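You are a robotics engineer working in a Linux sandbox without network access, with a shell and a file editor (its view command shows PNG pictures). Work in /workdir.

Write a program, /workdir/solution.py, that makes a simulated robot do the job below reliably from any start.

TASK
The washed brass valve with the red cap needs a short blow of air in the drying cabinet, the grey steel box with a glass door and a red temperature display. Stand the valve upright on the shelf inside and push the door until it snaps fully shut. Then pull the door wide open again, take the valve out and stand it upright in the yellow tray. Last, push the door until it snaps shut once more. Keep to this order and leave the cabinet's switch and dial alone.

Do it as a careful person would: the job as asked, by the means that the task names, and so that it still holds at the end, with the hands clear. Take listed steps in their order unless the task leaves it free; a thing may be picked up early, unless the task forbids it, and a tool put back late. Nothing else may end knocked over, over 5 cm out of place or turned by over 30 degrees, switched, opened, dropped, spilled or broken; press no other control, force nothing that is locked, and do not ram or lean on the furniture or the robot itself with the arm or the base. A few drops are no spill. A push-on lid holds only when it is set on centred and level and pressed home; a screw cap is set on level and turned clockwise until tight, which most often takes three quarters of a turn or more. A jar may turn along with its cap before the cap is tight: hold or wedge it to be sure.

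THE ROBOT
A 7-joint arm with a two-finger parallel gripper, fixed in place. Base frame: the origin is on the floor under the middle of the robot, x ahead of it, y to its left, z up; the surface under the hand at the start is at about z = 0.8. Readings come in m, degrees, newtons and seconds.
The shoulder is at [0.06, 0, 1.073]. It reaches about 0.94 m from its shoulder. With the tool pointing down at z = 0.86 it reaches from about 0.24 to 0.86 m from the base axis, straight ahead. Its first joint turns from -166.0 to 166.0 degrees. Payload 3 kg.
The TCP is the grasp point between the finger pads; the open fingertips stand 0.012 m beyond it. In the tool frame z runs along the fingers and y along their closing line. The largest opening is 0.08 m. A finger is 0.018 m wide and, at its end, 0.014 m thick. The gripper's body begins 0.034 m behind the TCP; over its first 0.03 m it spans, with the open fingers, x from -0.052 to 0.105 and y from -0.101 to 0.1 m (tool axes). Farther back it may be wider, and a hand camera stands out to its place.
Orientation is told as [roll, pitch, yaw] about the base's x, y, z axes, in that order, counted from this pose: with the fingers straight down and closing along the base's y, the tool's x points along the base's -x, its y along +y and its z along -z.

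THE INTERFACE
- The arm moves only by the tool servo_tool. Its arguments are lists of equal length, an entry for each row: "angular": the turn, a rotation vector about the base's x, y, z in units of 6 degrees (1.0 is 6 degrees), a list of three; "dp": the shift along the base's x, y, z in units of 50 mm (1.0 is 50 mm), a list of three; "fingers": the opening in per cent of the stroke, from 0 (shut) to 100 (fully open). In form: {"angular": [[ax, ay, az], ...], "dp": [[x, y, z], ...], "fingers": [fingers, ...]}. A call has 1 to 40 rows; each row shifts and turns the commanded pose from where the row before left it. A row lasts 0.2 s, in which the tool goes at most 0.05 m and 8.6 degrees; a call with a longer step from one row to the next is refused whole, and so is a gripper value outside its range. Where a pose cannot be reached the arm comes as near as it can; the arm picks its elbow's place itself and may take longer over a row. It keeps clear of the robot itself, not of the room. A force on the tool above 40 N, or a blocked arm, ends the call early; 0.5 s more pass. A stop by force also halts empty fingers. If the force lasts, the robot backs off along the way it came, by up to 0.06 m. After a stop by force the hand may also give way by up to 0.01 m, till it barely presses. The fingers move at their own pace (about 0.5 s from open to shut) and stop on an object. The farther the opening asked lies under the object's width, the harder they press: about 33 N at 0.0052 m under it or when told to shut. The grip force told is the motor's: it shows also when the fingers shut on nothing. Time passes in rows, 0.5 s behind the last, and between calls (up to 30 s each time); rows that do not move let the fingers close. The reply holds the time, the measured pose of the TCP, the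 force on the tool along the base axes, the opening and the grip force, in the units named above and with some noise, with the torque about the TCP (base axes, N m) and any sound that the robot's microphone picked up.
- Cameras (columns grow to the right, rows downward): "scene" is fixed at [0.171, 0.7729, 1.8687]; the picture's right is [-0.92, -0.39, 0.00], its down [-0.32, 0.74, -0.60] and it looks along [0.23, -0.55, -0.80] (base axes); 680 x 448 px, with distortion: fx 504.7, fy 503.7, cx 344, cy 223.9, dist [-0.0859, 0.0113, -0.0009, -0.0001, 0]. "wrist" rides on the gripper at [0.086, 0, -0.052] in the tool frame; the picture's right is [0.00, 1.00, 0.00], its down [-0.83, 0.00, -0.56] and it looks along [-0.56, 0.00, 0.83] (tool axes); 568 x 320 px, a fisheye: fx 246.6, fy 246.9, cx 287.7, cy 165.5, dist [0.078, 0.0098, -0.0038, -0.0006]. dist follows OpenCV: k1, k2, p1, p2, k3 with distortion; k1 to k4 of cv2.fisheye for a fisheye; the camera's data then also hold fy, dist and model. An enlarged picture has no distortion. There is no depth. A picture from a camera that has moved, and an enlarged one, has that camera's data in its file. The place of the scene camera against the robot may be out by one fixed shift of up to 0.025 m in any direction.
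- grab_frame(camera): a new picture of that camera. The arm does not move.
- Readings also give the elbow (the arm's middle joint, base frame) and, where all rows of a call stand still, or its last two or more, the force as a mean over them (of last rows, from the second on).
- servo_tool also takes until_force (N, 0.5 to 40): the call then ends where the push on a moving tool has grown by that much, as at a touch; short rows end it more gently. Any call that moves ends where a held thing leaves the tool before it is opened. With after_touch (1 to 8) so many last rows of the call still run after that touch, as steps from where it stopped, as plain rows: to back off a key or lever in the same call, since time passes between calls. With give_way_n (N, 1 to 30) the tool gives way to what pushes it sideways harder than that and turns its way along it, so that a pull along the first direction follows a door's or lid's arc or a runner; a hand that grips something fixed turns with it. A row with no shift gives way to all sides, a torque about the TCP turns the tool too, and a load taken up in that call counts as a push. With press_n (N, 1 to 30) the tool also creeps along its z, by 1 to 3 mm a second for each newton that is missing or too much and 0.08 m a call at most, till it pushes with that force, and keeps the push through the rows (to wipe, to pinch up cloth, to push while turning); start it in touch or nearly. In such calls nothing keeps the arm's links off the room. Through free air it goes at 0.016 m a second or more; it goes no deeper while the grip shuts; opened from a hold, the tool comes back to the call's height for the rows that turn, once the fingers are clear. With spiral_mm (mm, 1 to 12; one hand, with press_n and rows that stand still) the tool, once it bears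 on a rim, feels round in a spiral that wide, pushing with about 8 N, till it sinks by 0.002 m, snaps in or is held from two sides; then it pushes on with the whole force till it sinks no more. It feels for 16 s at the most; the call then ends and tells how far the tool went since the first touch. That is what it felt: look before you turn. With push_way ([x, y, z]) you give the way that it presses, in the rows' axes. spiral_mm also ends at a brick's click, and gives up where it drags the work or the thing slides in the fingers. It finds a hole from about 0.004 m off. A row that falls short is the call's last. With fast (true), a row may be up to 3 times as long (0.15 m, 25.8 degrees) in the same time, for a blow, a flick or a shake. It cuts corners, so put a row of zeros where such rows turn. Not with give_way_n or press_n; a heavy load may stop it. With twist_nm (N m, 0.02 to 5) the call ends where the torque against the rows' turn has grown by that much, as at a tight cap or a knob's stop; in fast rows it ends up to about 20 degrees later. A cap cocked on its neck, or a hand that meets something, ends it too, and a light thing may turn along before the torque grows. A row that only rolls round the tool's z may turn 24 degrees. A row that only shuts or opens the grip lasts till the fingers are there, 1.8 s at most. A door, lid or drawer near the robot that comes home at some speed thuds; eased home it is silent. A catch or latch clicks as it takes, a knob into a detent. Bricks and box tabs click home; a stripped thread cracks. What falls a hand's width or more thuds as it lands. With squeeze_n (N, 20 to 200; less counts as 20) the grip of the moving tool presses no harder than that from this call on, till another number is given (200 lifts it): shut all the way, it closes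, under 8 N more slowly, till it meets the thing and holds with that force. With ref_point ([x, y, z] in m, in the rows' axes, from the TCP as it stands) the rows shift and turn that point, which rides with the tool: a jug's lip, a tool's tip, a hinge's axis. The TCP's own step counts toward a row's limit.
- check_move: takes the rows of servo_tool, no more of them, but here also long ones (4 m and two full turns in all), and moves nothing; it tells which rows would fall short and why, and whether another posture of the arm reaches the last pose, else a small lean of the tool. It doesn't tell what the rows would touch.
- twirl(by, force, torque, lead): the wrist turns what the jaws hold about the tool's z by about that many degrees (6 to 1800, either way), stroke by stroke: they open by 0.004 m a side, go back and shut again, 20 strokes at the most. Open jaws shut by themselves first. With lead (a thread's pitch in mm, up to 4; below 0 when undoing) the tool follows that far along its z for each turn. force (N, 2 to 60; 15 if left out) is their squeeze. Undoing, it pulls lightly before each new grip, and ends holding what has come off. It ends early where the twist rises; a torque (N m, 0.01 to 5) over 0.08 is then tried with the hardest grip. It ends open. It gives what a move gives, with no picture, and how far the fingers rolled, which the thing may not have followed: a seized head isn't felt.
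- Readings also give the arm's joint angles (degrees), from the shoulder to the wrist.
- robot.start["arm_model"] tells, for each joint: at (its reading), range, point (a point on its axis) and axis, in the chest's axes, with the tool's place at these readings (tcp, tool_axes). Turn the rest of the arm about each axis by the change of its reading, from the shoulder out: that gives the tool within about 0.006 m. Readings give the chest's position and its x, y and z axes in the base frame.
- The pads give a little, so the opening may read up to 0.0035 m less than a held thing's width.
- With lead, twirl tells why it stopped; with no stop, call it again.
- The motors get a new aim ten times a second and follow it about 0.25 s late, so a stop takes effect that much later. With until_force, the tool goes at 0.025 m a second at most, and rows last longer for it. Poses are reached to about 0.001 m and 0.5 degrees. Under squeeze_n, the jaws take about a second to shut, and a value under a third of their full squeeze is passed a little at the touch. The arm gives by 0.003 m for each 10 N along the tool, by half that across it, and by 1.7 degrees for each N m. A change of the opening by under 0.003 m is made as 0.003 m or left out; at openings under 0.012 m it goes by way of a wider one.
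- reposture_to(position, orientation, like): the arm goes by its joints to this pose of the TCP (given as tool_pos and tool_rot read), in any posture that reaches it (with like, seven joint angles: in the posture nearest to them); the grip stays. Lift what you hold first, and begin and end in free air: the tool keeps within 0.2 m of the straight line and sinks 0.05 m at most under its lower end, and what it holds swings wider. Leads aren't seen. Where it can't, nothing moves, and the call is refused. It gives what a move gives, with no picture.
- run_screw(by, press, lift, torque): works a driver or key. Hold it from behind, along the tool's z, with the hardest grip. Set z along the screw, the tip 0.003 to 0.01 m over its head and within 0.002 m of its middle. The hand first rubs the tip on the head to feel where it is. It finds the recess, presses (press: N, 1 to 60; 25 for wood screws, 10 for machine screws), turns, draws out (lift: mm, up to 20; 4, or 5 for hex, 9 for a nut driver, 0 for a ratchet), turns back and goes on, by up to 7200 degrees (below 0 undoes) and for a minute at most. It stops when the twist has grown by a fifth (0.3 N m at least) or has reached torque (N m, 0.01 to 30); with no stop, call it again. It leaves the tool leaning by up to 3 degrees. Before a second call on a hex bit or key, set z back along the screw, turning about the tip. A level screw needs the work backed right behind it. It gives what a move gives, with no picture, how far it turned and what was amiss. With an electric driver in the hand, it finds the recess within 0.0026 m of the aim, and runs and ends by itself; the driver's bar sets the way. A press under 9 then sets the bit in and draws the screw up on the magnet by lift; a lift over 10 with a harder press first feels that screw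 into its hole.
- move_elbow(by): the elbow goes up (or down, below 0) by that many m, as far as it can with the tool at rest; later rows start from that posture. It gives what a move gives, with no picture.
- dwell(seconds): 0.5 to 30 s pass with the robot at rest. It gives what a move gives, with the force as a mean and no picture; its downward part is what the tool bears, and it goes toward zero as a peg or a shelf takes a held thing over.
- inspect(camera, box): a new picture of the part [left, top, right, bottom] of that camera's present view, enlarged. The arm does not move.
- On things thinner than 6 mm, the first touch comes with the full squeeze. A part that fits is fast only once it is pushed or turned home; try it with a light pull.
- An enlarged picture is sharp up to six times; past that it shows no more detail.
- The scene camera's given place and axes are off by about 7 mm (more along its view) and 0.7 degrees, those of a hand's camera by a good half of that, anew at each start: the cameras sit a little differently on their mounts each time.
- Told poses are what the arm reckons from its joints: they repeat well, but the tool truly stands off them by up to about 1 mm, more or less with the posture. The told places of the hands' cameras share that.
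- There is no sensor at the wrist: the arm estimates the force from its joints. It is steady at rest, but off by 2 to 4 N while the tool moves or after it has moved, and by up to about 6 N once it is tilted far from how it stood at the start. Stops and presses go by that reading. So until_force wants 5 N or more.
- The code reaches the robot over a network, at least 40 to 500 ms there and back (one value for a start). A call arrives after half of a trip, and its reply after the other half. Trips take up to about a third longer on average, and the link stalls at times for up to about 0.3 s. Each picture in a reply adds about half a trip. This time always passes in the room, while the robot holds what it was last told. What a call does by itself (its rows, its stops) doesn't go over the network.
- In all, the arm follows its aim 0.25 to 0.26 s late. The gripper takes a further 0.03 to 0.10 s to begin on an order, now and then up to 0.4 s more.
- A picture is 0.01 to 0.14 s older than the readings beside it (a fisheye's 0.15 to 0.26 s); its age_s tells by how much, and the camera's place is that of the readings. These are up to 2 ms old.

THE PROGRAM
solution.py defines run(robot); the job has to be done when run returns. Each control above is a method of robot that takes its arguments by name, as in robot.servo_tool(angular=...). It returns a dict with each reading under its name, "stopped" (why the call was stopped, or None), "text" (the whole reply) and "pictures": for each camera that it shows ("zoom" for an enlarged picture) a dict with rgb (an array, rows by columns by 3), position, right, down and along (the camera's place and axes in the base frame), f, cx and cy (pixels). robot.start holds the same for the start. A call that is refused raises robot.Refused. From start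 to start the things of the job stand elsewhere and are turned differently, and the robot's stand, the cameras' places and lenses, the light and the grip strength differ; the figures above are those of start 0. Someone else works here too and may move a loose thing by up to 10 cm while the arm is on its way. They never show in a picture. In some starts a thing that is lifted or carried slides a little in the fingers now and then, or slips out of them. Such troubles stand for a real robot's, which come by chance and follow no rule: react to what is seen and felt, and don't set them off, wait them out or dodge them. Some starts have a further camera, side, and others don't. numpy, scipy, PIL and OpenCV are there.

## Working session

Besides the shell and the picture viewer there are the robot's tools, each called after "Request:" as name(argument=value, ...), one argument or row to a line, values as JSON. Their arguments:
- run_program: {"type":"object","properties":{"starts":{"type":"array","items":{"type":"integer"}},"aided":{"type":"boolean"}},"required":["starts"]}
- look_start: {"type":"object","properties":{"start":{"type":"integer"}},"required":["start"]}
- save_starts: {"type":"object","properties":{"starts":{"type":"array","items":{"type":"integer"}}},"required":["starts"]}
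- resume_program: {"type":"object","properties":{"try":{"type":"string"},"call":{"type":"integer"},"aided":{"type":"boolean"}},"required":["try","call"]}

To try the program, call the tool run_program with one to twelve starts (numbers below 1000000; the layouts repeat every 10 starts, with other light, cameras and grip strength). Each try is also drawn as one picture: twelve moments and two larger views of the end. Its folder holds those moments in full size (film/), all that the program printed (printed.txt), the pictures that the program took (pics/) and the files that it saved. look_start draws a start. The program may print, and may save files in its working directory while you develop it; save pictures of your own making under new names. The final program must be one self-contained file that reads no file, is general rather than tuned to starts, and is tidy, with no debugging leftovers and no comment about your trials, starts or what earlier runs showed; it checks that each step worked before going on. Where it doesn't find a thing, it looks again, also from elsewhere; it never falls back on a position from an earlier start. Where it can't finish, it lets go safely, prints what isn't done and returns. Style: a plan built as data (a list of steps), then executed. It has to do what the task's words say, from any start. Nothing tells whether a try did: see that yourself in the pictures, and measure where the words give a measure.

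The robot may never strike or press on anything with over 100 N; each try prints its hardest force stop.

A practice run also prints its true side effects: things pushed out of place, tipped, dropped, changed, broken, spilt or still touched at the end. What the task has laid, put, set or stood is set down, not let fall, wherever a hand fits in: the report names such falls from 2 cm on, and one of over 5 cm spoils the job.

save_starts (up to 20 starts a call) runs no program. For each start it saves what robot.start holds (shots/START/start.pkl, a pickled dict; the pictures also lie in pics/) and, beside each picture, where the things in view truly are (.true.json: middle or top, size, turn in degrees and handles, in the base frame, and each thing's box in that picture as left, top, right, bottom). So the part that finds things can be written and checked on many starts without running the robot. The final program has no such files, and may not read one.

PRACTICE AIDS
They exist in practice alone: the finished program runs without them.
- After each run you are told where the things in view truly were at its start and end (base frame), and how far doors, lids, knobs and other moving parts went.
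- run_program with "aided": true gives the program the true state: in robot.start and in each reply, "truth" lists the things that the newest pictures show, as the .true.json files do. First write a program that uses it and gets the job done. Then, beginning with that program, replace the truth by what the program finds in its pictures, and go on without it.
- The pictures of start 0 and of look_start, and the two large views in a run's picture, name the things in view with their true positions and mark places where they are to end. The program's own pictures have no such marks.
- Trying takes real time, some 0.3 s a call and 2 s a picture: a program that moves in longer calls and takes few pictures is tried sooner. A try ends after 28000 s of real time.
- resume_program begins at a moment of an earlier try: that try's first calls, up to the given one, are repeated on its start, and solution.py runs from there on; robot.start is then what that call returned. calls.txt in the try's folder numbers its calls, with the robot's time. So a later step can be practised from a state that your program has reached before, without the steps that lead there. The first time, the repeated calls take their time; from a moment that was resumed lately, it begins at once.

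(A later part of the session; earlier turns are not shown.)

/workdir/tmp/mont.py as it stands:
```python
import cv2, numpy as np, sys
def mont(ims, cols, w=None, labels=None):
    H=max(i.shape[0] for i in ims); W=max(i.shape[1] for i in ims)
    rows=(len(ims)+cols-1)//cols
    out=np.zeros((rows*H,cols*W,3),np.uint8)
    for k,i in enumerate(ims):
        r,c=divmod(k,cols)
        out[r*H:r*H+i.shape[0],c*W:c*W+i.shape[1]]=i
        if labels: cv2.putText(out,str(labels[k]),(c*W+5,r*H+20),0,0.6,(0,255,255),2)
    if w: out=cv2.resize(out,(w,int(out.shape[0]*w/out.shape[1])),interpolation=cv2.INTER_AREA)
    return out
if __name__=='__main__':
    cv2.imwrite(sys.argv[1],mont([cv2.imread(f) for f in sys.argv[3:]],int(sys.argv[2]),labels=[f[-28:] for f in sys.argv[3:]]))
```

View /workdir/tmp/a.png

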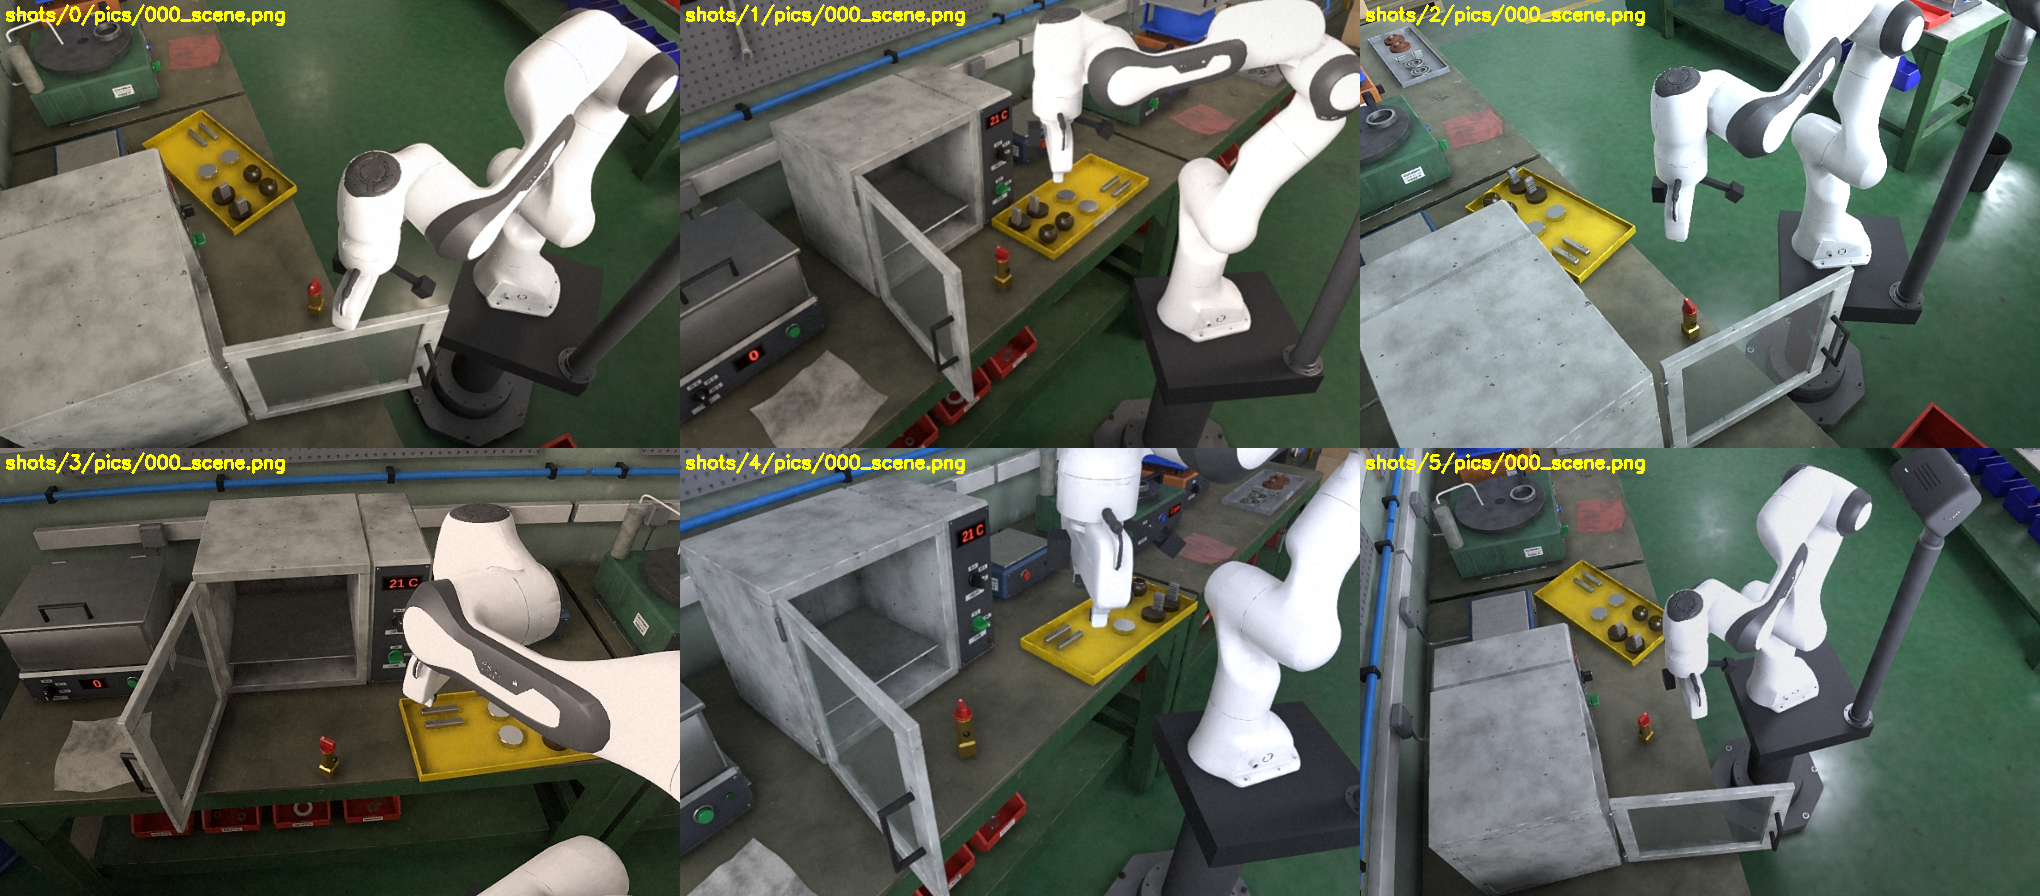

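View /workdir/tmp/b.png

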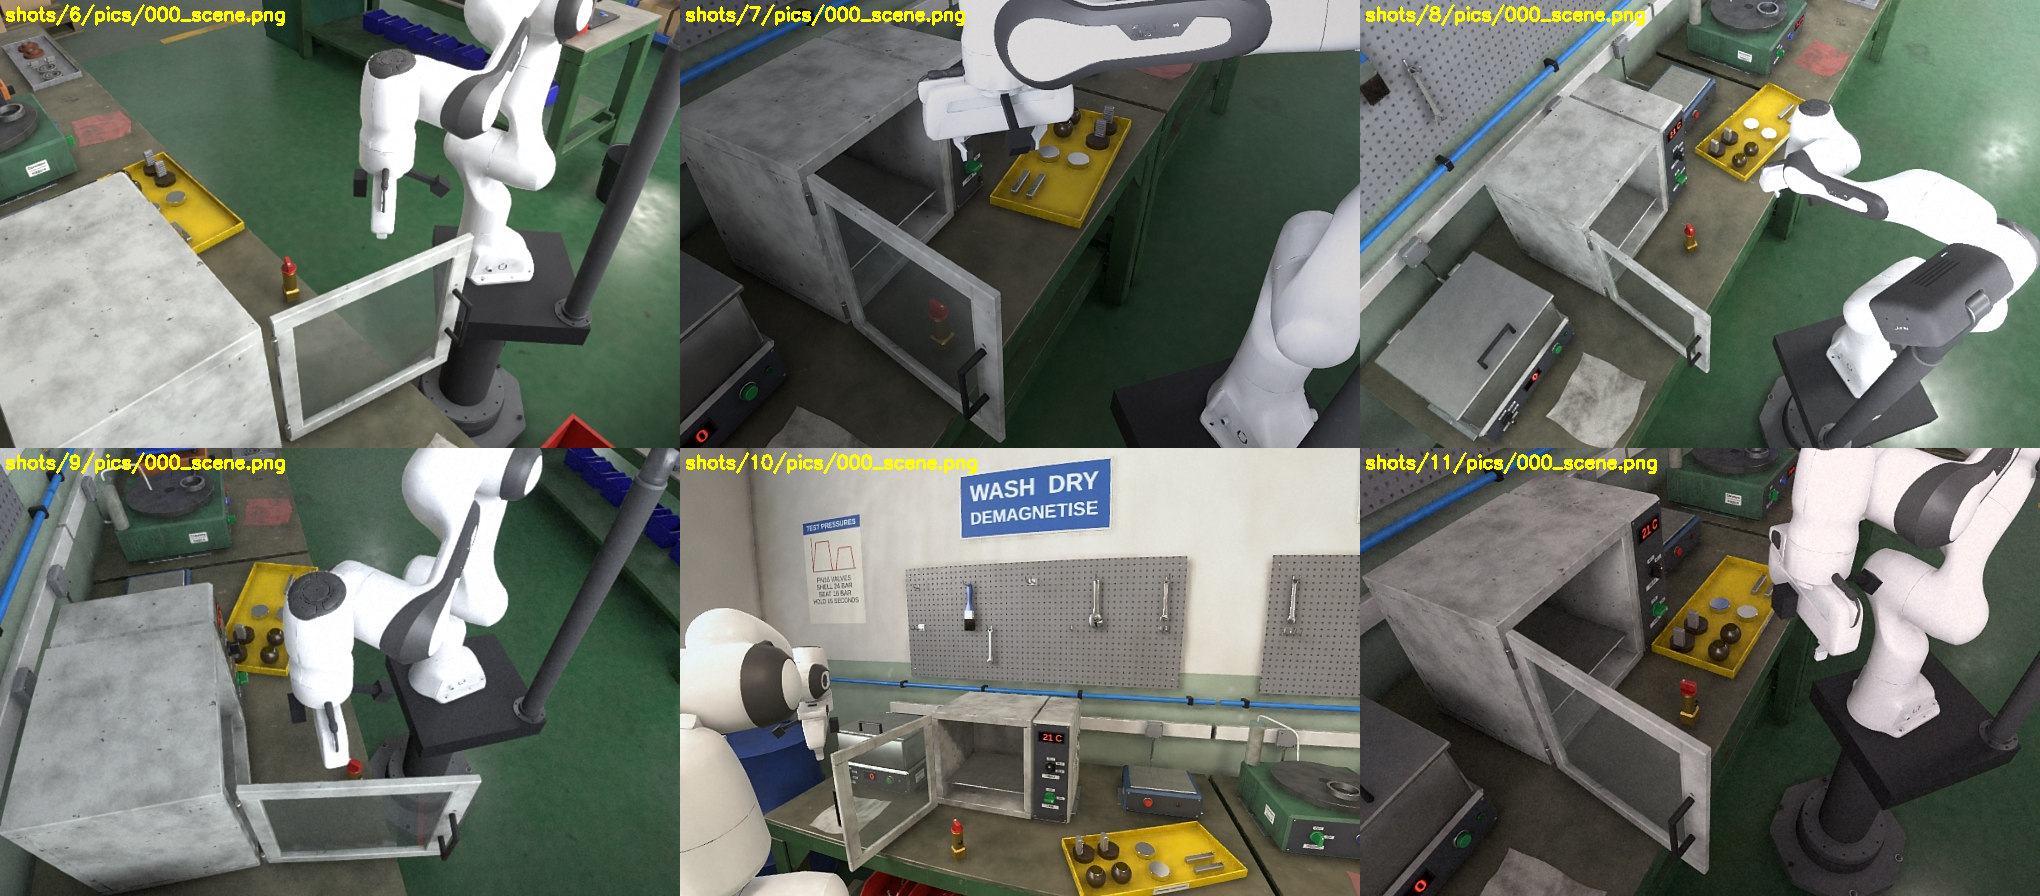

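View /workdir/tmp/c.png

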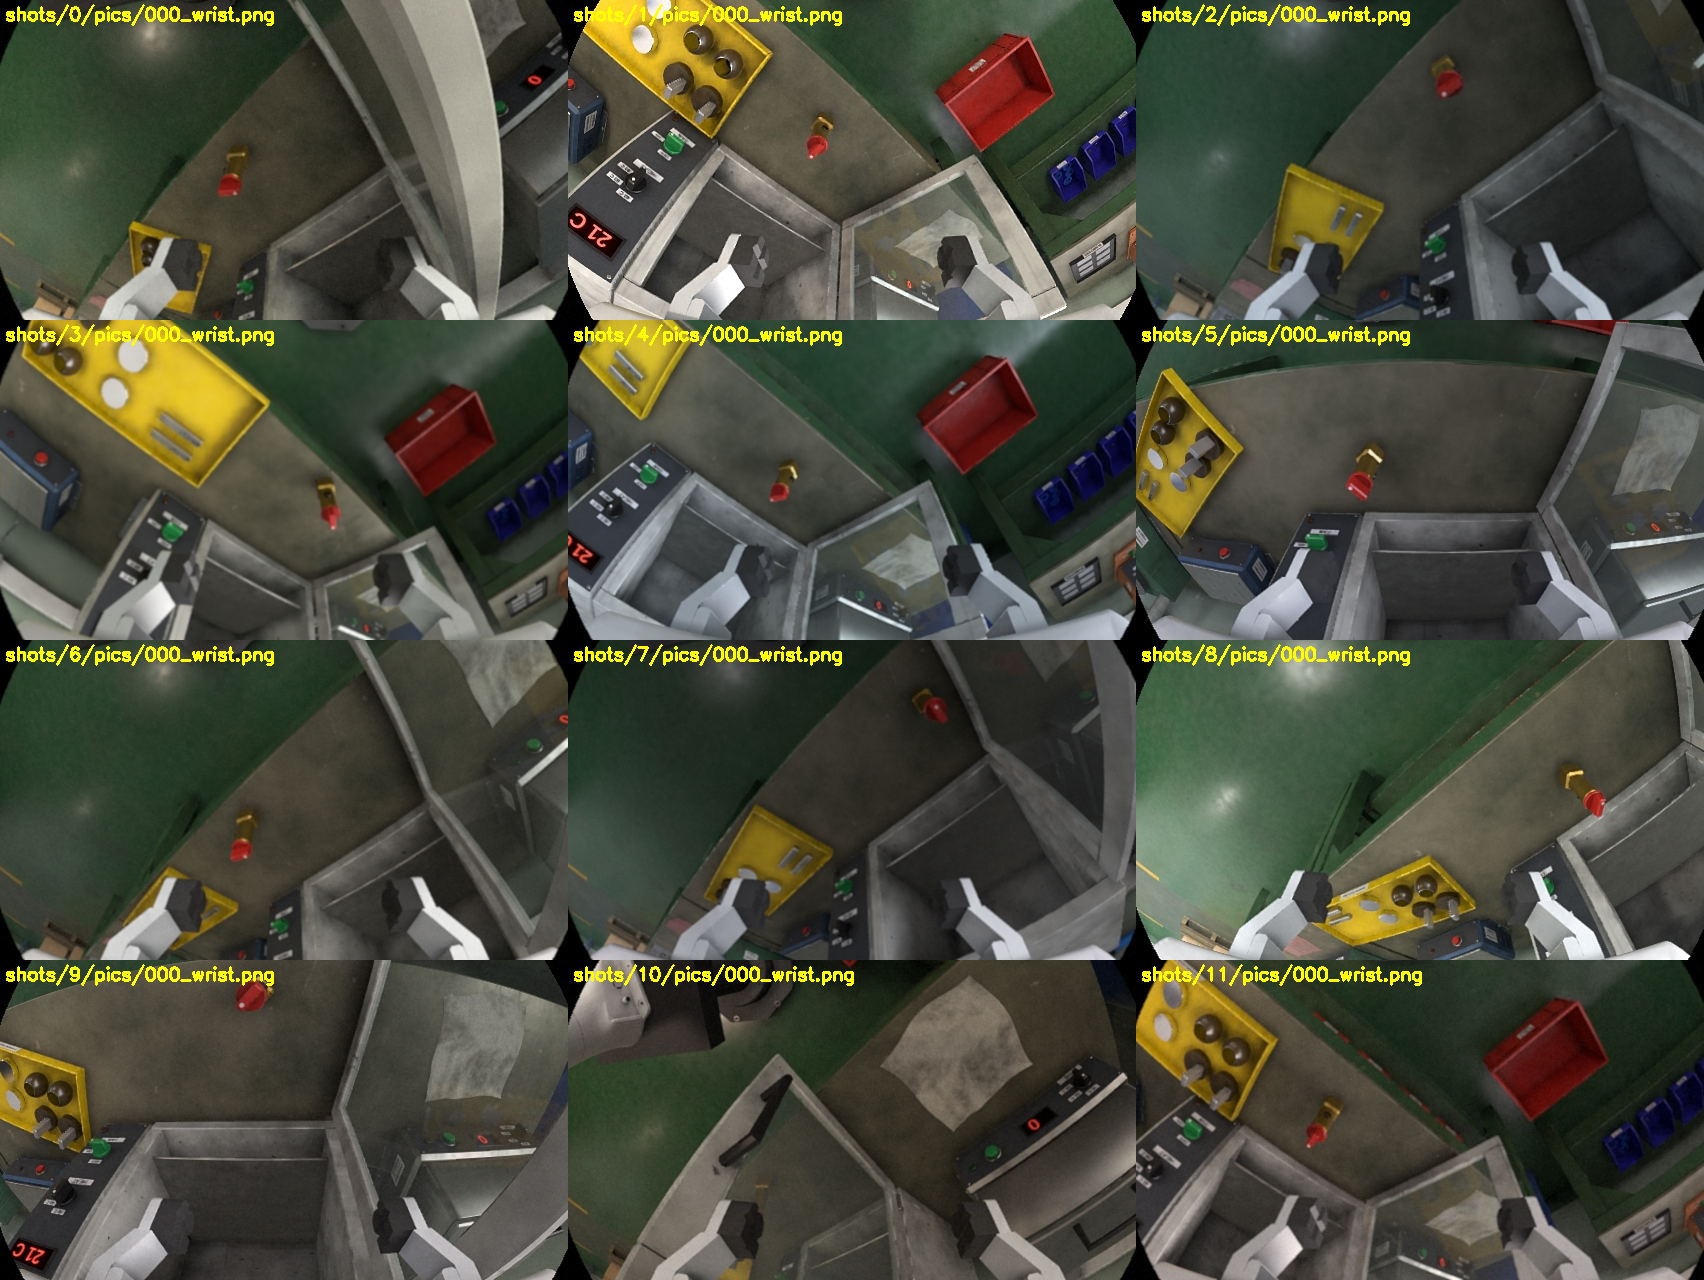

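```bash
cd /workdir && cat > solution.py <<'E'
import numpy as np, time, pickle
from scipy.spatial.transform import Rotation as Rot
R0=np.diag([-1.,1,-1])
def run(robot):
    def show(r):
        print(r['text']); print({k:(v if k not in('text','pictures','truth') else None) for k,v in r.items()}, list(r.get('pictures',{})))
        print('---')
    r=robot.inspect(camera='scene',box=[300,270,360,340]); show(r)
    print({k:(v if k!='rgb' else v.shape) for k,v in r['pictures']['zoom'].items()})
    r=robot.inspect(camera='scene',box=[90,280,190,380])
    r=robot.inspect(camera='wrist',box=[290,145,370,225])
    print({k:(v if k!='rgb' else v.shape) for k,v in r['pictures']['zoom'].items()})
    r=robot.inspect(camera='wrist',box=[0,0,568,320])
    print({k:(v if k!='rgb' else v.shape) for k,v in r['pictures']['zoom'].items()})
    r=robot.servo_tool(angular=[[0,0,0]]*4,dp=[[0,0,1]]*4,fingers=[100]*4); show(r)
    r=robot.grab_frame(camera='wrist'); show(r)
    r=robot.check_move(angular=[[0,0,0]],dp=[[20,0,0]],fingers=[100]); show(r)
    r=robot.check_move(angular=[[0,0,0]],dp=[[1,0,0]],fingers=[100]); show(r)
    r=robot.reposture_to(position=[0.45,0,1.35],orientation=[0,0,180]); show(r)
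    r=robot.grab_frame(camera='wrist')
    r=robot.grab_frame(camera='scene')
    r=robot.inspect(camera='scene',box=[300,0,680,260])
    r=robot.move_elbow(by=-0.1); show(r)
    r=robot.dwell(seconds=0.5); show(r)
    r=robot.servo_tool(angular=[[0,0,0]]*10,dp=[[0,0,0.1]]*10,fingers=[0]*10); show(r)
    r=robot.grab_frame(camera='wrist')
E
```

```text
(no output)
```

Request:
run_program(
  starts=[3],
  aided=true,
)

```text
start 3: the program ran to its end; ended at 15 s after 16 calls; force stops 0; side effects: none; picture: runs/002_start3/film.png
truly, at the start (base frame, m): relief valve middle [0.523, -0.112, 0.845], turned -80.0 degrees; drying shelf top [0.848, -0.34, 0.886], turned -135.0 degrees; dryer door middle [0.755, 0.044, 0.98], turned to 100.0 degrees (shut 0.0, open 110.0); stripped parts tray top [0.284, -0.461, 0.804], turned 48.0 degrees; setting cap middle [0.523, -0.112, 0.903], turned to 0.0 degrees (shut 0.0, open 180.0); dryer heat dial middle [0.567, -0.406, 1.01], turned to 0.0 degrees (shut 0.0, open 120.0); shaft key middle [0.4, -0.378, 0.812], turned 48.0 degrees; fan switch middle [0.567, -0.406, 0.9], turned to 90.0 degrees (shut 0.0, open 90.0); shaft key middle [0.43, -0.404, 0.812], turned 48.0 degrees; valve disc middle [0.262, -0.441, 0.812], turned -132.0 degrees
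truly, at the end (base frame, m): relief valve middle [0.523, -0.112, 0.845], turned -80.0 degrees; drying shelf top [0.848, -0.34, 0.886], turned -135.0 degrees; dryer door middle [0.755, 0.044, 0.98], turned to 100.0 degrees (shut 0.0, open 110.0); stripped parts tray top [0.284, -0.461, 0.804], turned 48.0 degrees
truly, parts that move: dryer door turns from 0 (shut) to 110 (open) degrees: 100 at the start, 100 to 100 on the way, 100 at the end; setting cap turns from 0 (shut) to 180 (open) degrees: 0 at the start, 0 to 0 on the way, 0 at the end; dryer heat dial turns from 0 (shut) to 120 (open) degrees: 0 at the start, 0 to 0 on the way, 0 at the end; fan switch turns from 0 (shut) to 90 (open) degrees: 90 at the start, 90 to 90 on the way, 90 at the end
-45.2, 126.4, -132.1]
elbow: [0.1631, -0.2291, 1.2819]
chest position: [0.0001, -0.0, 1.0732]
chest axes: [[1.0, 0.0001, -0.0001], [-0.0001, 1.0, 0.0], [0.0001, 0.0, 1.0]]
{'stopped': None, 'text': None, 't': 10.9, 'tool_pos': [0.4499, -0.0002, 1.35], 'tool_rot': [-0.1, 0.0, 179.9], 'ft_force': [-0.7, 0.6, -0.8], 'ft_torque': [-0.02, -0.08, 0.04], 'grip_width': 0.08, 'grasp_force': 0.1, 'joint angles': [101.7, -60.7, -41.0, 97.0, -45.2, 126.4, -132.1], 'elbow': [0.1631, -0.2291, 1.2819], 'chest position': [0.0001, -0.0, 1.0732], 'chest axes': [[1.0, 0.0001, -0.0001], [-0.0001, 1.0, 0.0], [0.0001, 0.0, 1.0]], 'truth': None, 'pictures': None} []
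---
t: 12.1
tool_pos: [0.4496, -0.0001, 1.3502]
tool_rot: [-0.1, -0.1, 179.9]
ft_force: [-0.9, 0.7, -0.5]
mean force: [-0.93, 0.63, -0.57]
ft_torque: [-0.03, -0.09, 0.02]
grip_width: 0.08
grasp_force: 0.1
joint angles: [101.6, -60.6, -41.0, 96.9, -45.1, 126.4, -132.2]
elbow: [0.1621, -0.2291, 1.282]
chest position: [0.0, -0.0, 1.0732]
chest axes: [[1.0, 0.0, 0.0], [0.0, 1.0, 0.0], [0.0, 0.0, 1.0]]
{'stopped': None, 'text': None, 't': 12.1, 'tool_pos': [0.4496, -0.0001, 1.3502], 'tool_rot': [-0.1, -0.1, 179.9], 'ft_force': [-0.9, 0.7, -0.5], 'mean force': [-0.93, 0.63, -0.57], 'ft_torque': [-0.03, -0.09, 0.02], 'grip_width': 0.08, 'grasp_force': 0.1, 'joint angles': [101.6, -60.6, -41.0, 96.9, -45.1, 126.4, -132.2], 'elbow': [0.1621, -0.2291, 1.282], 'chest position': [0.0, -0.0, 1.0732], 'chest axes': [[1.0, 0.0, 0.0], [0.0, 1.0, 0.0], [0.0, 0.0, 1.0]], 'truth': None, 'pictures': None} []
---
t: 14.8
tool_pos: [0.4502, 0.0, 1.3997]
tool_rot: [-0.1, -0.1, 179.9]
ft_force: [-0.8, 1.1, -2.5]
ft_torque: [-0.1, -0.1, -0.05]
grip_width: 0.0
grasp_force: 24.6
joint angles: [103.9, -53.0, -41.4, 85.1, -43.8, 130.4, -135.9]
elbow: [0.165, -0.196, 1.3121]
joints allow a turn about the tool's z of: [290.0, -100.0]
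chest position: [0.0, -0.0, 1.0732]
chest axes: [[1.0, 0.0, 0.0], [0.0, 1.0, 0.0], [0.0, 0.0, 1.0]]
{'stopped': None, 'text': None, 't': 14.8, 'tool_pos': [0.4502, 0.0, 1.3997], 'tool_rot': [-0.1, -0.1, 179.9], 'ft_force': [-0.8, 1.1, -2.5], 'ft_torque': [-0.1, -0.1, -0.05], 'grip_width': 0.0, 'grasp_force': 24.6, 'joint angles': [103.9, -53.0, -41.4, 85.1, -43.8, 130.4, -135.9], 'elbow': [0.165, -0.196, 1.3121], "joints allow a turn about the tool's z of": [290.0, -100.0], 'chest position': [0.0, -0.0, 1.0732], 'chest axes': [[1.0, 0.0, 0.0], [0.0, 1.0, 0.0], [0.0, 0.0, 1.0]], 'truth': None, 'pictures': None} []
---
```

```bash
cd /workdir && ls -R runs/002_start3 && cat runs/002_start3/calls.txt && grep -v "^{'stopped" runs/002_start3/printed.txt | head -120
```

```text
runs/002_start3:
calls.txt
film
film.png
pics
printed.txt
solution.py

runs/002_start3/film:
00_0s.png
01_0s.png
02_8s.png
03_8s.png
04_8s.png
05_8s.png
06_8s.png
07_15s.png
08_15s.png
09_15s.png
10_15s.png
11_15s.png

runs/002_start3/pics:
000_scene.json
000_scene.png
000_side.json
000_side.png
000_wrist.json
000_wrist.png
001_zoom.json
001_zoom.png
002_zoom.json
002_zoom.png
003_zoom.json
003_zoom.png
004_zoom.json
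004_zoom.png
006_wrist.json
006_wrist.png
011_wrist.json
011_wrist.png
012_scene.json
012_scene.png
013_zoom.json
013_zoom.png
018_wrist.json
018_wrist.png
1 0.1 s inspect
2 0.5 s inspect
3 0.8 s inspect
4 1.1 s inspect
5 2.8 s servo_tool
6 3.0 s grab_frame
7 3.3 s check_move
8 3.5 s check_move
9 7.7 s reposture_to
10 7.9 s grab_frame
11 8.2 s grab_frame
12 8.6 s inspect
13 10.9 s move_elbow
14 12.1 s dwell
15 14.8 s servo_tool
16 15.0 s grab_frame
6.34 times; it has an f, cx and cy of its own
---
{'position': array([0.1276, 0.3203, 1.7038]), 'right': array([-0.7588, -0.6514,  0.    ]), 'down': array([-0.4601,  0.5359, -0.7079]), 'along': array([ 0.4611, -0.5371, -0.7063]), 'f': 3112.0, 'cx': 429.2, 'cy': -293.6, 'age_s': 0.014, 'rgb': (449, 680, 3)}
{'position': array([ 0.2485, -0.1878,  1.211 ]), 'right': array([-0.    ,  1.    ,  0.0013]), 'down': array([ 8.259e-01, -7.000e-04,  5.640e-01]), 'along': array([ 0.564 ,  0.0011, -0.8259]), 'f': 1672.8, 'cx': -15.5, 'cy': 144.8, 'age_s': 0.203, 'rgb': (568, 568, 3)}
{'position': array([ 0.2485, -0.1878,  1.211 ]), 'right': array([-0.    ,  1.    ,  0.0013]), 'down': array([ 8.259e-01, -7.000e-04,  5.639e-01]), 'along': array([ 0.5639,  0.0011, -0.8259]), 'f': 132.4, 'cx': 283.8, 'cy': 283.8, 'age_s': 0.201, 'rgb': (568, 568, 3)}
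t: 2.8
tool_pos: [0.3347, -0.1875, 1.3589]
tool_rot: [0.0, -0.1, 0.1]
ft_force: [1.0, 1.7, -1.6]
ft_torque: [-0.14, 0.03, 0.1]
grip_width: 0.08
grasp_force: 0.1
joint angles: [-18.5, -33.8, -9.3, 107.4, -5.3, 105.9, -27.8]
elbow: [-0.0469, 0.0221, 1.381]
joints allow a turn about the tool's z of: [220.0, -290.0]
chest position: [0.0001, -0.0, 1.0732]
chest axes: [[1.0, 0.0, -0.0001], [0.0, 1.0, 0.0], [0.0001, 0.0, 1.0]]
---
taken
---
would fall short: row 1 (row 1: the arm is stretched; short by 0.692 m and 0.0 degrees; no clear posture reaches the last pose from here)
---
every row is in reach
---
t: 7.7
tool_pos: [0.4496, 0.0, 1.3504]
tool_rot: [-0.1, 0.0, 180.0]
ft_force: [0.2, -0.2, -2.4]
ft_torque: [-0.05, -0.04, 0.08]
grip_width: 0.08
grasp_force: 0.0
joint angles: [42.5, -29.4, -27.9, 101.7, -13.6, 104.4, -165.6]
elbow: [0.0179, -0.09, 1.384]
chest position: [0.0, -0.0, 1.0732]
chest axes: [[1.0, 0.0, 0.0], [0.0, 1.0, 0.0], [0.0, 0.0, 1.0]]
---
t: 10.9
tool_pos: [0.4499, -0.0002, 1.35]
tool_rot: [-0.1, 0.0, 179.9]
ft_force: [-0.7, 0.6, -0.8]
ft_torque: [-0.02, -0.08, 0.04]
grip_width: 0.08
grasp_force: 0.1
joint angles: [101.7, -60.7, -41.0, 97.0, -45.2, 126.4, -132.1]
elbow: [0.1631, -0.2291, 1.2819]
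chest position: [0.0001, -0.0, 1.0732]
chest axes: [[1.0, 0.0001, -0.0001], [-0.0001, 1.0, 0.0], [0.0001, 0.0, 1.0]]
---
t: 12.1
tool_pos: [0.4496, -0.0001, 1.3502]
tool_rot: [-0.1, -0.1, 179.9]
ft_force: [-0.9, 0.7, -0.5]
mean force: [-0.93, 0.63, -0.57]
ft_torque: [-0.03, -0.09, 0.02]
grip_width: 0.08
grasp_force: 0.1
joint angles: [101.6, -60.6, -41.0, 96.9, -45.1, 126.4, -132.2]
elbow: [0.1621, -0.2291, 1.282]
chest position: [0.0, -0.0, 1.0732]
chest axes: [[1.0, 0.0, 0.0], [0.0, 1.0, 0.0], [0.0, 0.0, 1.0]]
---
t: 14.8
tool_pos: [0.4502, 0.0, 1.3997]
tool_rot: [-0.1, -0.1, 179.9]
ft_force: [-0.8, 1.1, -2.5]
ft_torque: [-0.1, -0.1, -0.05]
grip_width: 0.0
grasp_force: 24.6
joint angles: [103.9, -53.0, -41.4, 85.1, -43.8, 130.4, -135.9]
elbow: [0.165, -0.196, 1.3121]
joints allow a turn about the tool's z of: [290.0, -100.0]
chest position: [0.0, -0.0, 1.0732]
chest axes: [[1.0, 0.0, 0.0], [0.0, 1.0, 0.0], [0.0, 0.0, 1.0]]
---
```

View /workdir/runs/002_start3/film.png

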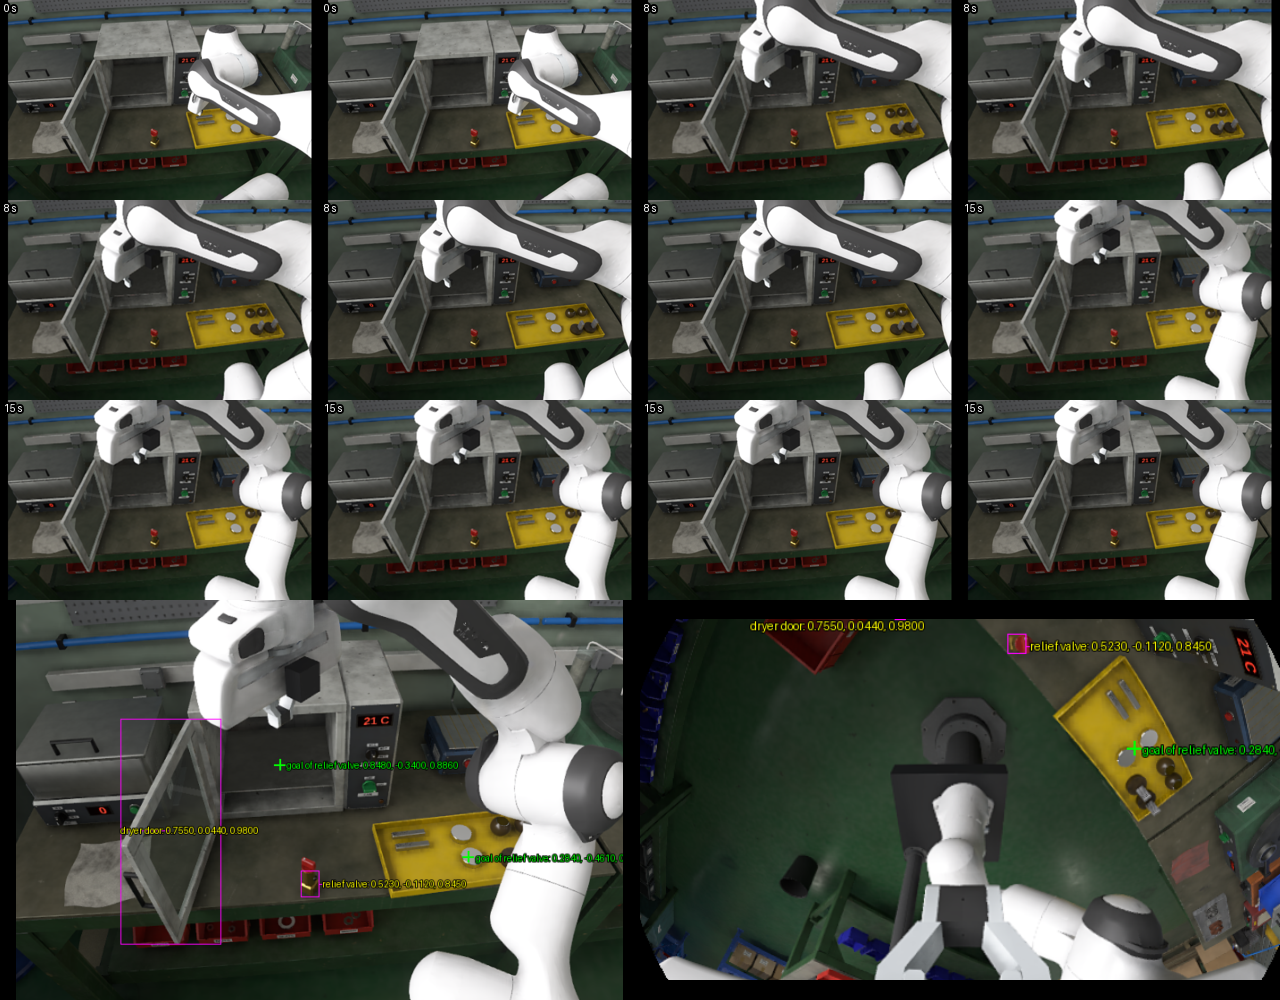

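```bash
cd /workdir && python3 tmp/mont.py tmp/a.png 3 runs/002_start3/pics/{001,002,003,004,013}_zoom.png runs/002_start3/pics/018_wrist.png
```

```text
(no output)
```

View /workdir/tmp/a.png

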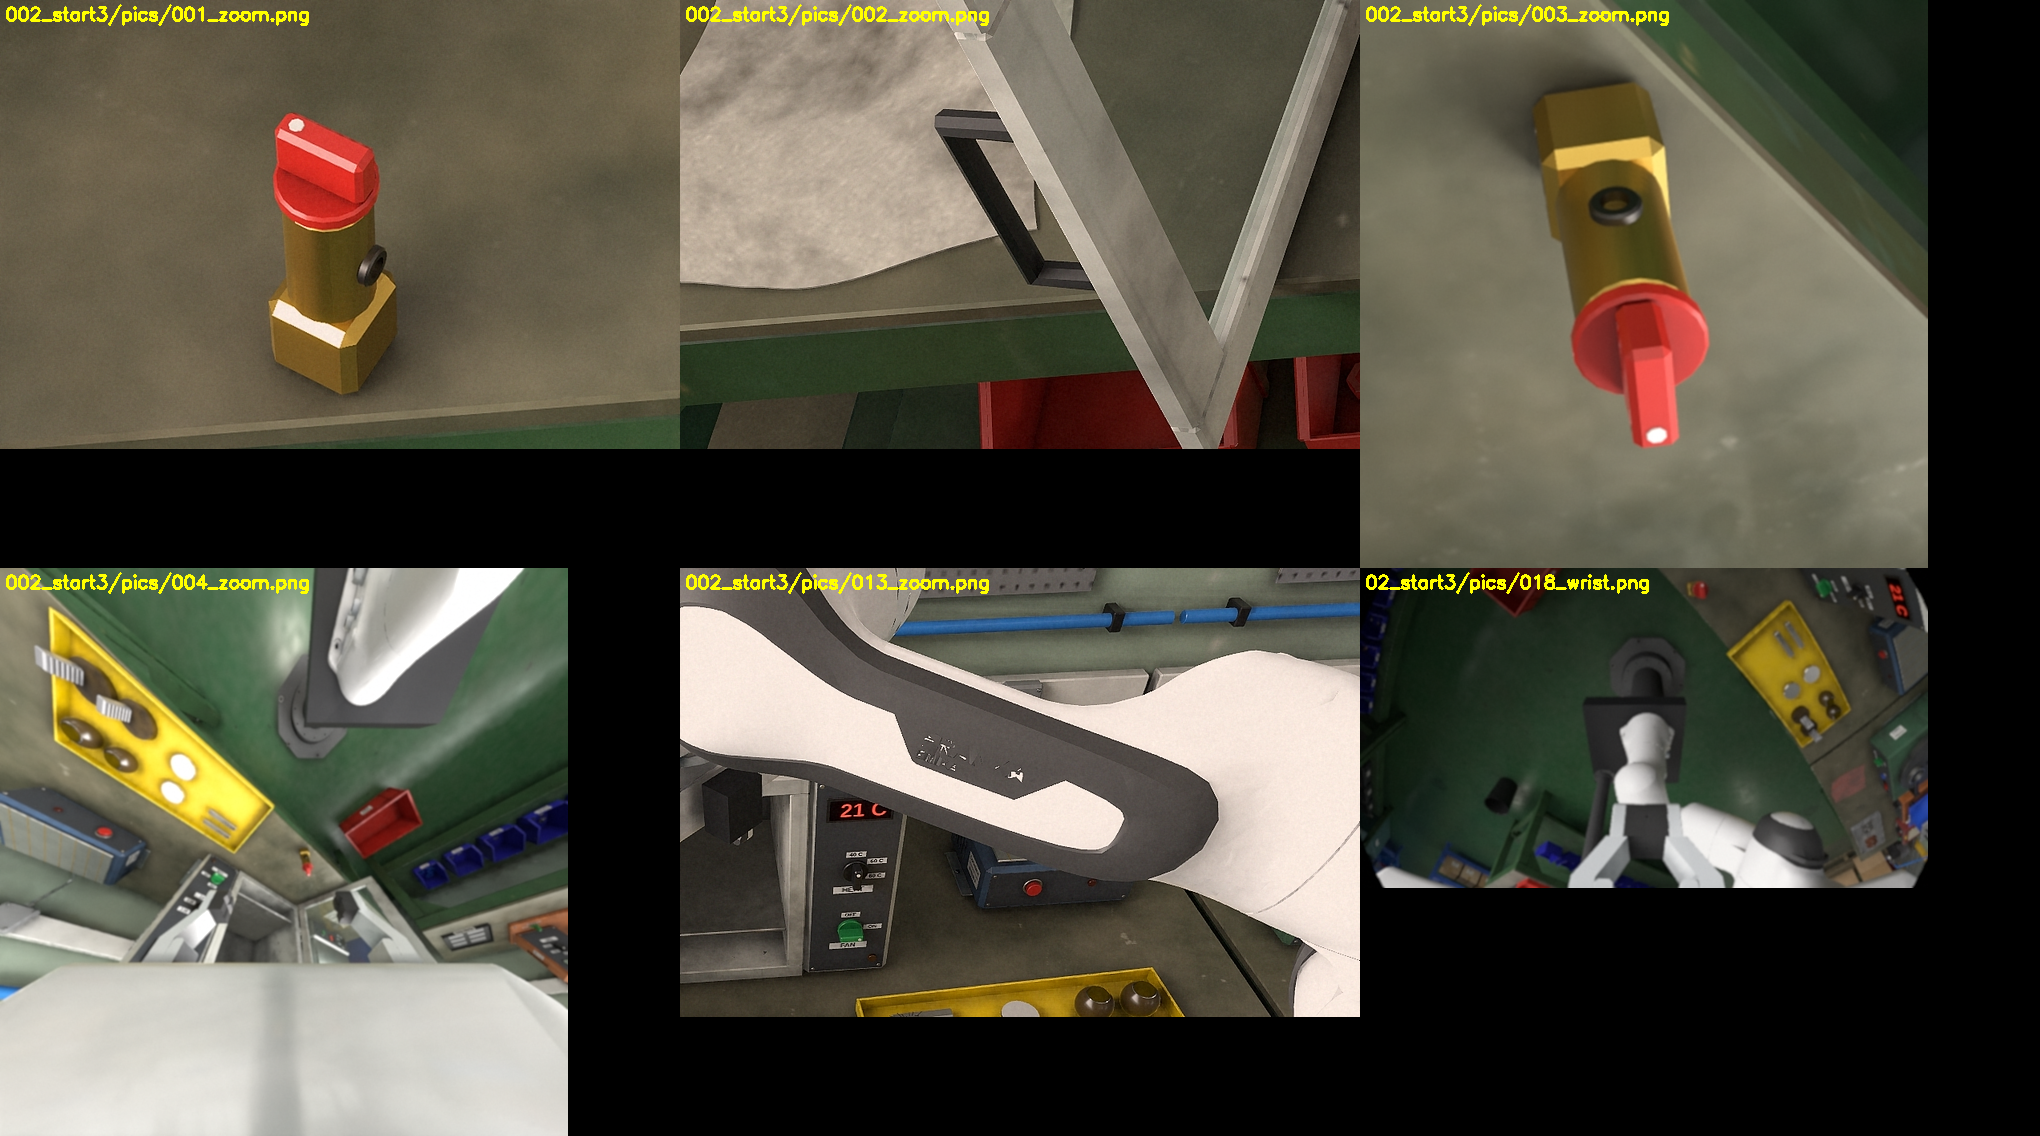

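```bash
cd /workdir && cat > tmp/kin.py <<'E'
import numpy as np, pickle
from scipy.spatial.transform import Rotation as Rot
def rot(axis,a):
    x,y,z=axis; c,s=np.cos(a),np.sin(a); C=1-c
    return np.array([[c+x*x*C,x*y*C-z*s,x*z*C+y*s],[y*x*C+z*s,c+y*y*C,y*z*C-x*s],[z*x*C-y*s,z*y*C+x*s,c+z*z*C]])
class Arm:
    def __init__(s,start):
        m=start['arm_model']; s.q0=np.radians(m['at']); s.lim=np.radians(m['range'])
        s.c=np.array(start['chest position']); s.pt=np.array(m['point'])+s.c; s.ax=np.array(m['axis']); s.ax/=np.linalg.norm(s.ax,axis=1)[:,None]
        s.tcp=np.array(m['tcp'])+s.c; s.R=np.array(m['tool_axes']).T
    def fk(s,q):
        R=np.eye(3); t=np.zeros(3); P=[];A=[]
        for i in range(7):
            P.append(R@s.pt[i]+t); A.append(R@s.ax[i])
            Ri=rot(s.ax[i],q[i]-s.q0[i]); t=t+R@(s.pt[i]-Ri@s.pt[i]); R=R@Ri
        p=R@s.tcp+t; P=np.array(P);A=np.array(A)
        return p,R@s.R,np.vstack([np.cross(A,p-P).T,A.T]),P,A
    def ik(s,q,p,R,n=20):
        q=q.copy()
        for _ in range(n):
            p0,R0,J,_,_=s.fk(q); e=np.r_[p-p0,Rot.from_matrix(R@R0.T).as_rotvec()]
            q+=J.T@np.linalg.solve(J@J.T+1e-6*np.eye(6),e)
        return q
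if __name__=='__main__':
    np.set_printoptions(precision=4,suppress=True)
    a=Arm(pickle.load(open('shots/3/start.pkl','rb')))
    print(np.degrees(a.q0))
    p,R,J,P,A=a.fk(np.zeros(7)); print(p,R,P,A,sep='\n')
    for q,dz in ((a.q0,0.2),(np.radians([101.6,-60.6,-41,96.9,-45.1,126.4,-132.2]),0.05)):
        p,R,*_=a.fk(q); print(p)
        for k in range(1,21): q=a.ik(q,p+[0,0,dz*k/20],R,3)
        print(np.degrees(q))
E
python3 tmp/kin.py
```

```text
[-20.27 -42.5  -10.8  143.32  -7.33  78.79 -26.87]
[-0.0281  0.0001  1.9803]
[[ 1.      0.     -0.0001]
 [-0.      1.      0.    ]
 [ 0.0001 -0.      1.    ]]
[[ 0.06    0.      1.0732]
 [ 0.06    0.      1.0732]
 [ 0.06    0.      1.3892]
 [ 0.1425  0.      1.3892]
 [ 0.0598  0.      1.7733]
 [ 0.0598  0.      1.7733]
 [-0.0281  0.0001  1.8803]]
[[ 0.      0.      1.    ]
 [-0.0001  1.      0.    ]
 [-0.0001  0.0001  1.    ]
 [-0.      1.     -0.    ]
 [-0.0001  0.      1.    ]
 [ 0.0001  1.     -0.    ]
 [-0.0001  0.      1.    ]]
[ 0.3345 -0.1873  1.1593]
[-18.9578 -33.656   -9.0553 107.2455  -5.1195 106.0457 -27.9632]
[ 0.4497 -0.0005  1.3503]
[ 104.4917  -53.4979  -41.1382   84.9385  -44.2721  130.9402 -135.4463]
```

```bash
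cd /workdir && cat > tmp/explib.py <<'E'
import numpy as np, time, pickle
from scipy.spatial.transform import Rotation as Rot
import cv2
R0=np.diag([-1.,1,-1])
def pose(r): return np.array(r['tool_pos']), Rot.from_euler('xyz',r['tool_rot'],degrees=True).as_matrix()@R0
def tool_R(head,pitch,flip=False):
    h,p=np.radians([head,pitch]); z=np.array([np.cos(h)*np.cos(p),np.sin(h)*np.cos(p),-np.sin(p)]); y=np.array([-np.sin(h),np.cos(h),0])
    if flip: y=-y
    return np.c_[np.cross(y,z),y,z]
def project(c,P):
    X=(np.atleast_2d(P)-c['position'])@np.c_[c['right'],c['down'],c['along']]
    x=X[:,:2]/X[:,2:]
    if c.get('model')=='fisheye':
        r=np.linalg.norm(X[:,:2],axis=1); t=np.arctan2(r,X[:,2]); k=c['dist']
        x=X[:,:2]*(t*(1+k[0]*t**2+k[1]*t**4+k[2]*t**6+k[3]*t**8)/r)[:,None]
    elif c.get('model')=='radial':
        k=c['dist']; r2=(x**2).sum(1); a,b=x.T; f=1+k[0]*r2+k[1]*r2**2+k[4]*r2**3
        x=np.c_[a*f+2*k[2]*a*b+k[3]*(r2+2*a*a),b*f+k[2]*(r2+2*b*b)+2*k[3]*a*b]
    return x*[c['f'],c.get('fy',c['f'])]+[c['cx'],c['cy']]
class M:
    def __init__(s,robot): s.rb=robot; s.r=robot.start; s.f=100
    def go(s,p=None,R=None,f=None,step=0.04,**kw):
        p0,Ra=pose(s.r)
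        if f is not None: s.f=f
        p=p0 if p is None else np.array(p,float); R=Ra if R is None else R
        w=np.degrees(Rot.from_matrix(R@Ra.T).as_rotvec())
        n=int(max(1,np.ceil(np.linalg.norm(p-p0)/step),np.ceil(np.linalg.norm(w)/7)))
        k=n
        while k>0:
            m=min(k,40); k-=m
            s.r=s.rb.servo_tool(angular=[(w/n/6).tolist()]*m,dp=[((p-p0)/n/0.05).tolist()]*m,fingers=[s.f]*m,**kw)
            if s.r['stopped']: break
        print('go',np.round(p,4),'->',s.r['tool_pos'],s.r['tool_rot'],s.r['joint angles'],'F',s.r['ft_force'],s.r['grip_width'],s.r['grasp_force'],s.r['stopped'])
        return s.r
    def look(s,cam,at):
        cam=np.array(cam,float); d=np.array(at)-cam
        R=tool_R(np.degrees(np.arctan2(d[1],d[0])),np.degrees(np.arctan2(-d[2],np.hypot(d[0],d[1])))+34.2)
        return s.go(cam-R@[0.086,0,-0.052],R)
    def pic(s,c='wrist'): return s.rb.grab_frame(camera=c)['pictures'][c]
    def zoom(s,c,pic,P,half):
        u,v=project(pic,P)[0]; H,W=pic['rgb'].shape[:2]
        box=[int(max(0,u-half)),int(max(0,v-half)),int(min(W,u+half)),int(min(H,v+half))]
        try: return s.rb.inspect(camera=c,box=box)['pictures']['zoom']
        except Exception as e: print('zoom',e)
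E
cat tmp/explib.py > solution.py; cat >> solution.py <<'E'
def run(robot):
    m=M(robot)
    m.go([0.36,0.15,1.3])
    for cam,at,zs in (([0.3,0.15,1.35],[0.6,0.2,0.95],[([0.6,0.014,1.0],110),([0.6,0.42,1.0],110)]),
                   ([0.27,-0.1,1.2],[0.6,0.15,0.95],[([0.6,0.014,1.0],110),([0.6,0.42,1.0],110)]),
                   ([0.3,0.05,1.02],[0.6,0.12,0.95],[([0.6,0.014,1.0],130),([0.6,0.3,1.0],130),([0.467,0.111,0.86],70)]),
                   ([0.28,0.3,1.02],[0.6,0.2,0.95],[([0.6,0.014,1.0],130),([0.6,0.3,1.0],130),([0.467,0.111,0.86],70)]),
                   ([0.33,0.25,1.45],[0.5,0.3,0.9],[([0.6,0.42,1.1],70),([0.25,0.5,1.1],70)]),
                   ([0.1,0.6,1.35],[0.3,0.52,0.9],[([0.257,0.539,0.98],60)]),
                   ([0.05,0.62,1.1],[0.3,0.52,0.95],[([0.257,0.539,0.98],90)]),
                   ([0.05,0.50,1.1],[0.3,0.52,0.95],[([0.257,0.539,0.98],90)]),
                   ([0.05,0.50,1.4],[0.3,0.52,0.95],[]),
                   ):
        m.look(cam,at); p=m.pic()
        for P,h in zs: m.zoom('wrist',p,P,h)
    m.go([0.4,0.2,1.4],tool_R(0,90))
    sc=robot.start['pictures']['scene']; P=np.array([0.42,0.2,1.4])
    d=sc['position']-P; d/=np.linalg.norm(d)
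    z=np.array([0,0,-1.]); z-=d*(z@d); z/=np.linalg.norm(z)
    R=np.c_[np.cross(d,z),d,z]
    m.go(P,R); m.zoom('scene',sc,P-0.08*z,85)
    m.zoom('scene',sc,P-0.02*z,30)
    R=np.c_[-d,np.cross(z,-d),z]
    m.go(P,R); m.zoom('scene',sc,P-0.08*z,85)
    m.zoom('scene',sc,P-0.02*z,35)
    p=m.pic(); m.zoom('wrist',p,P,150)
    m.go(f=0); m.zoom('scene',sc,P-0.02*z,35)
    p=m.pic(); m.zoom('wrist',p,P,70)
E
```

```text
(no output)
```

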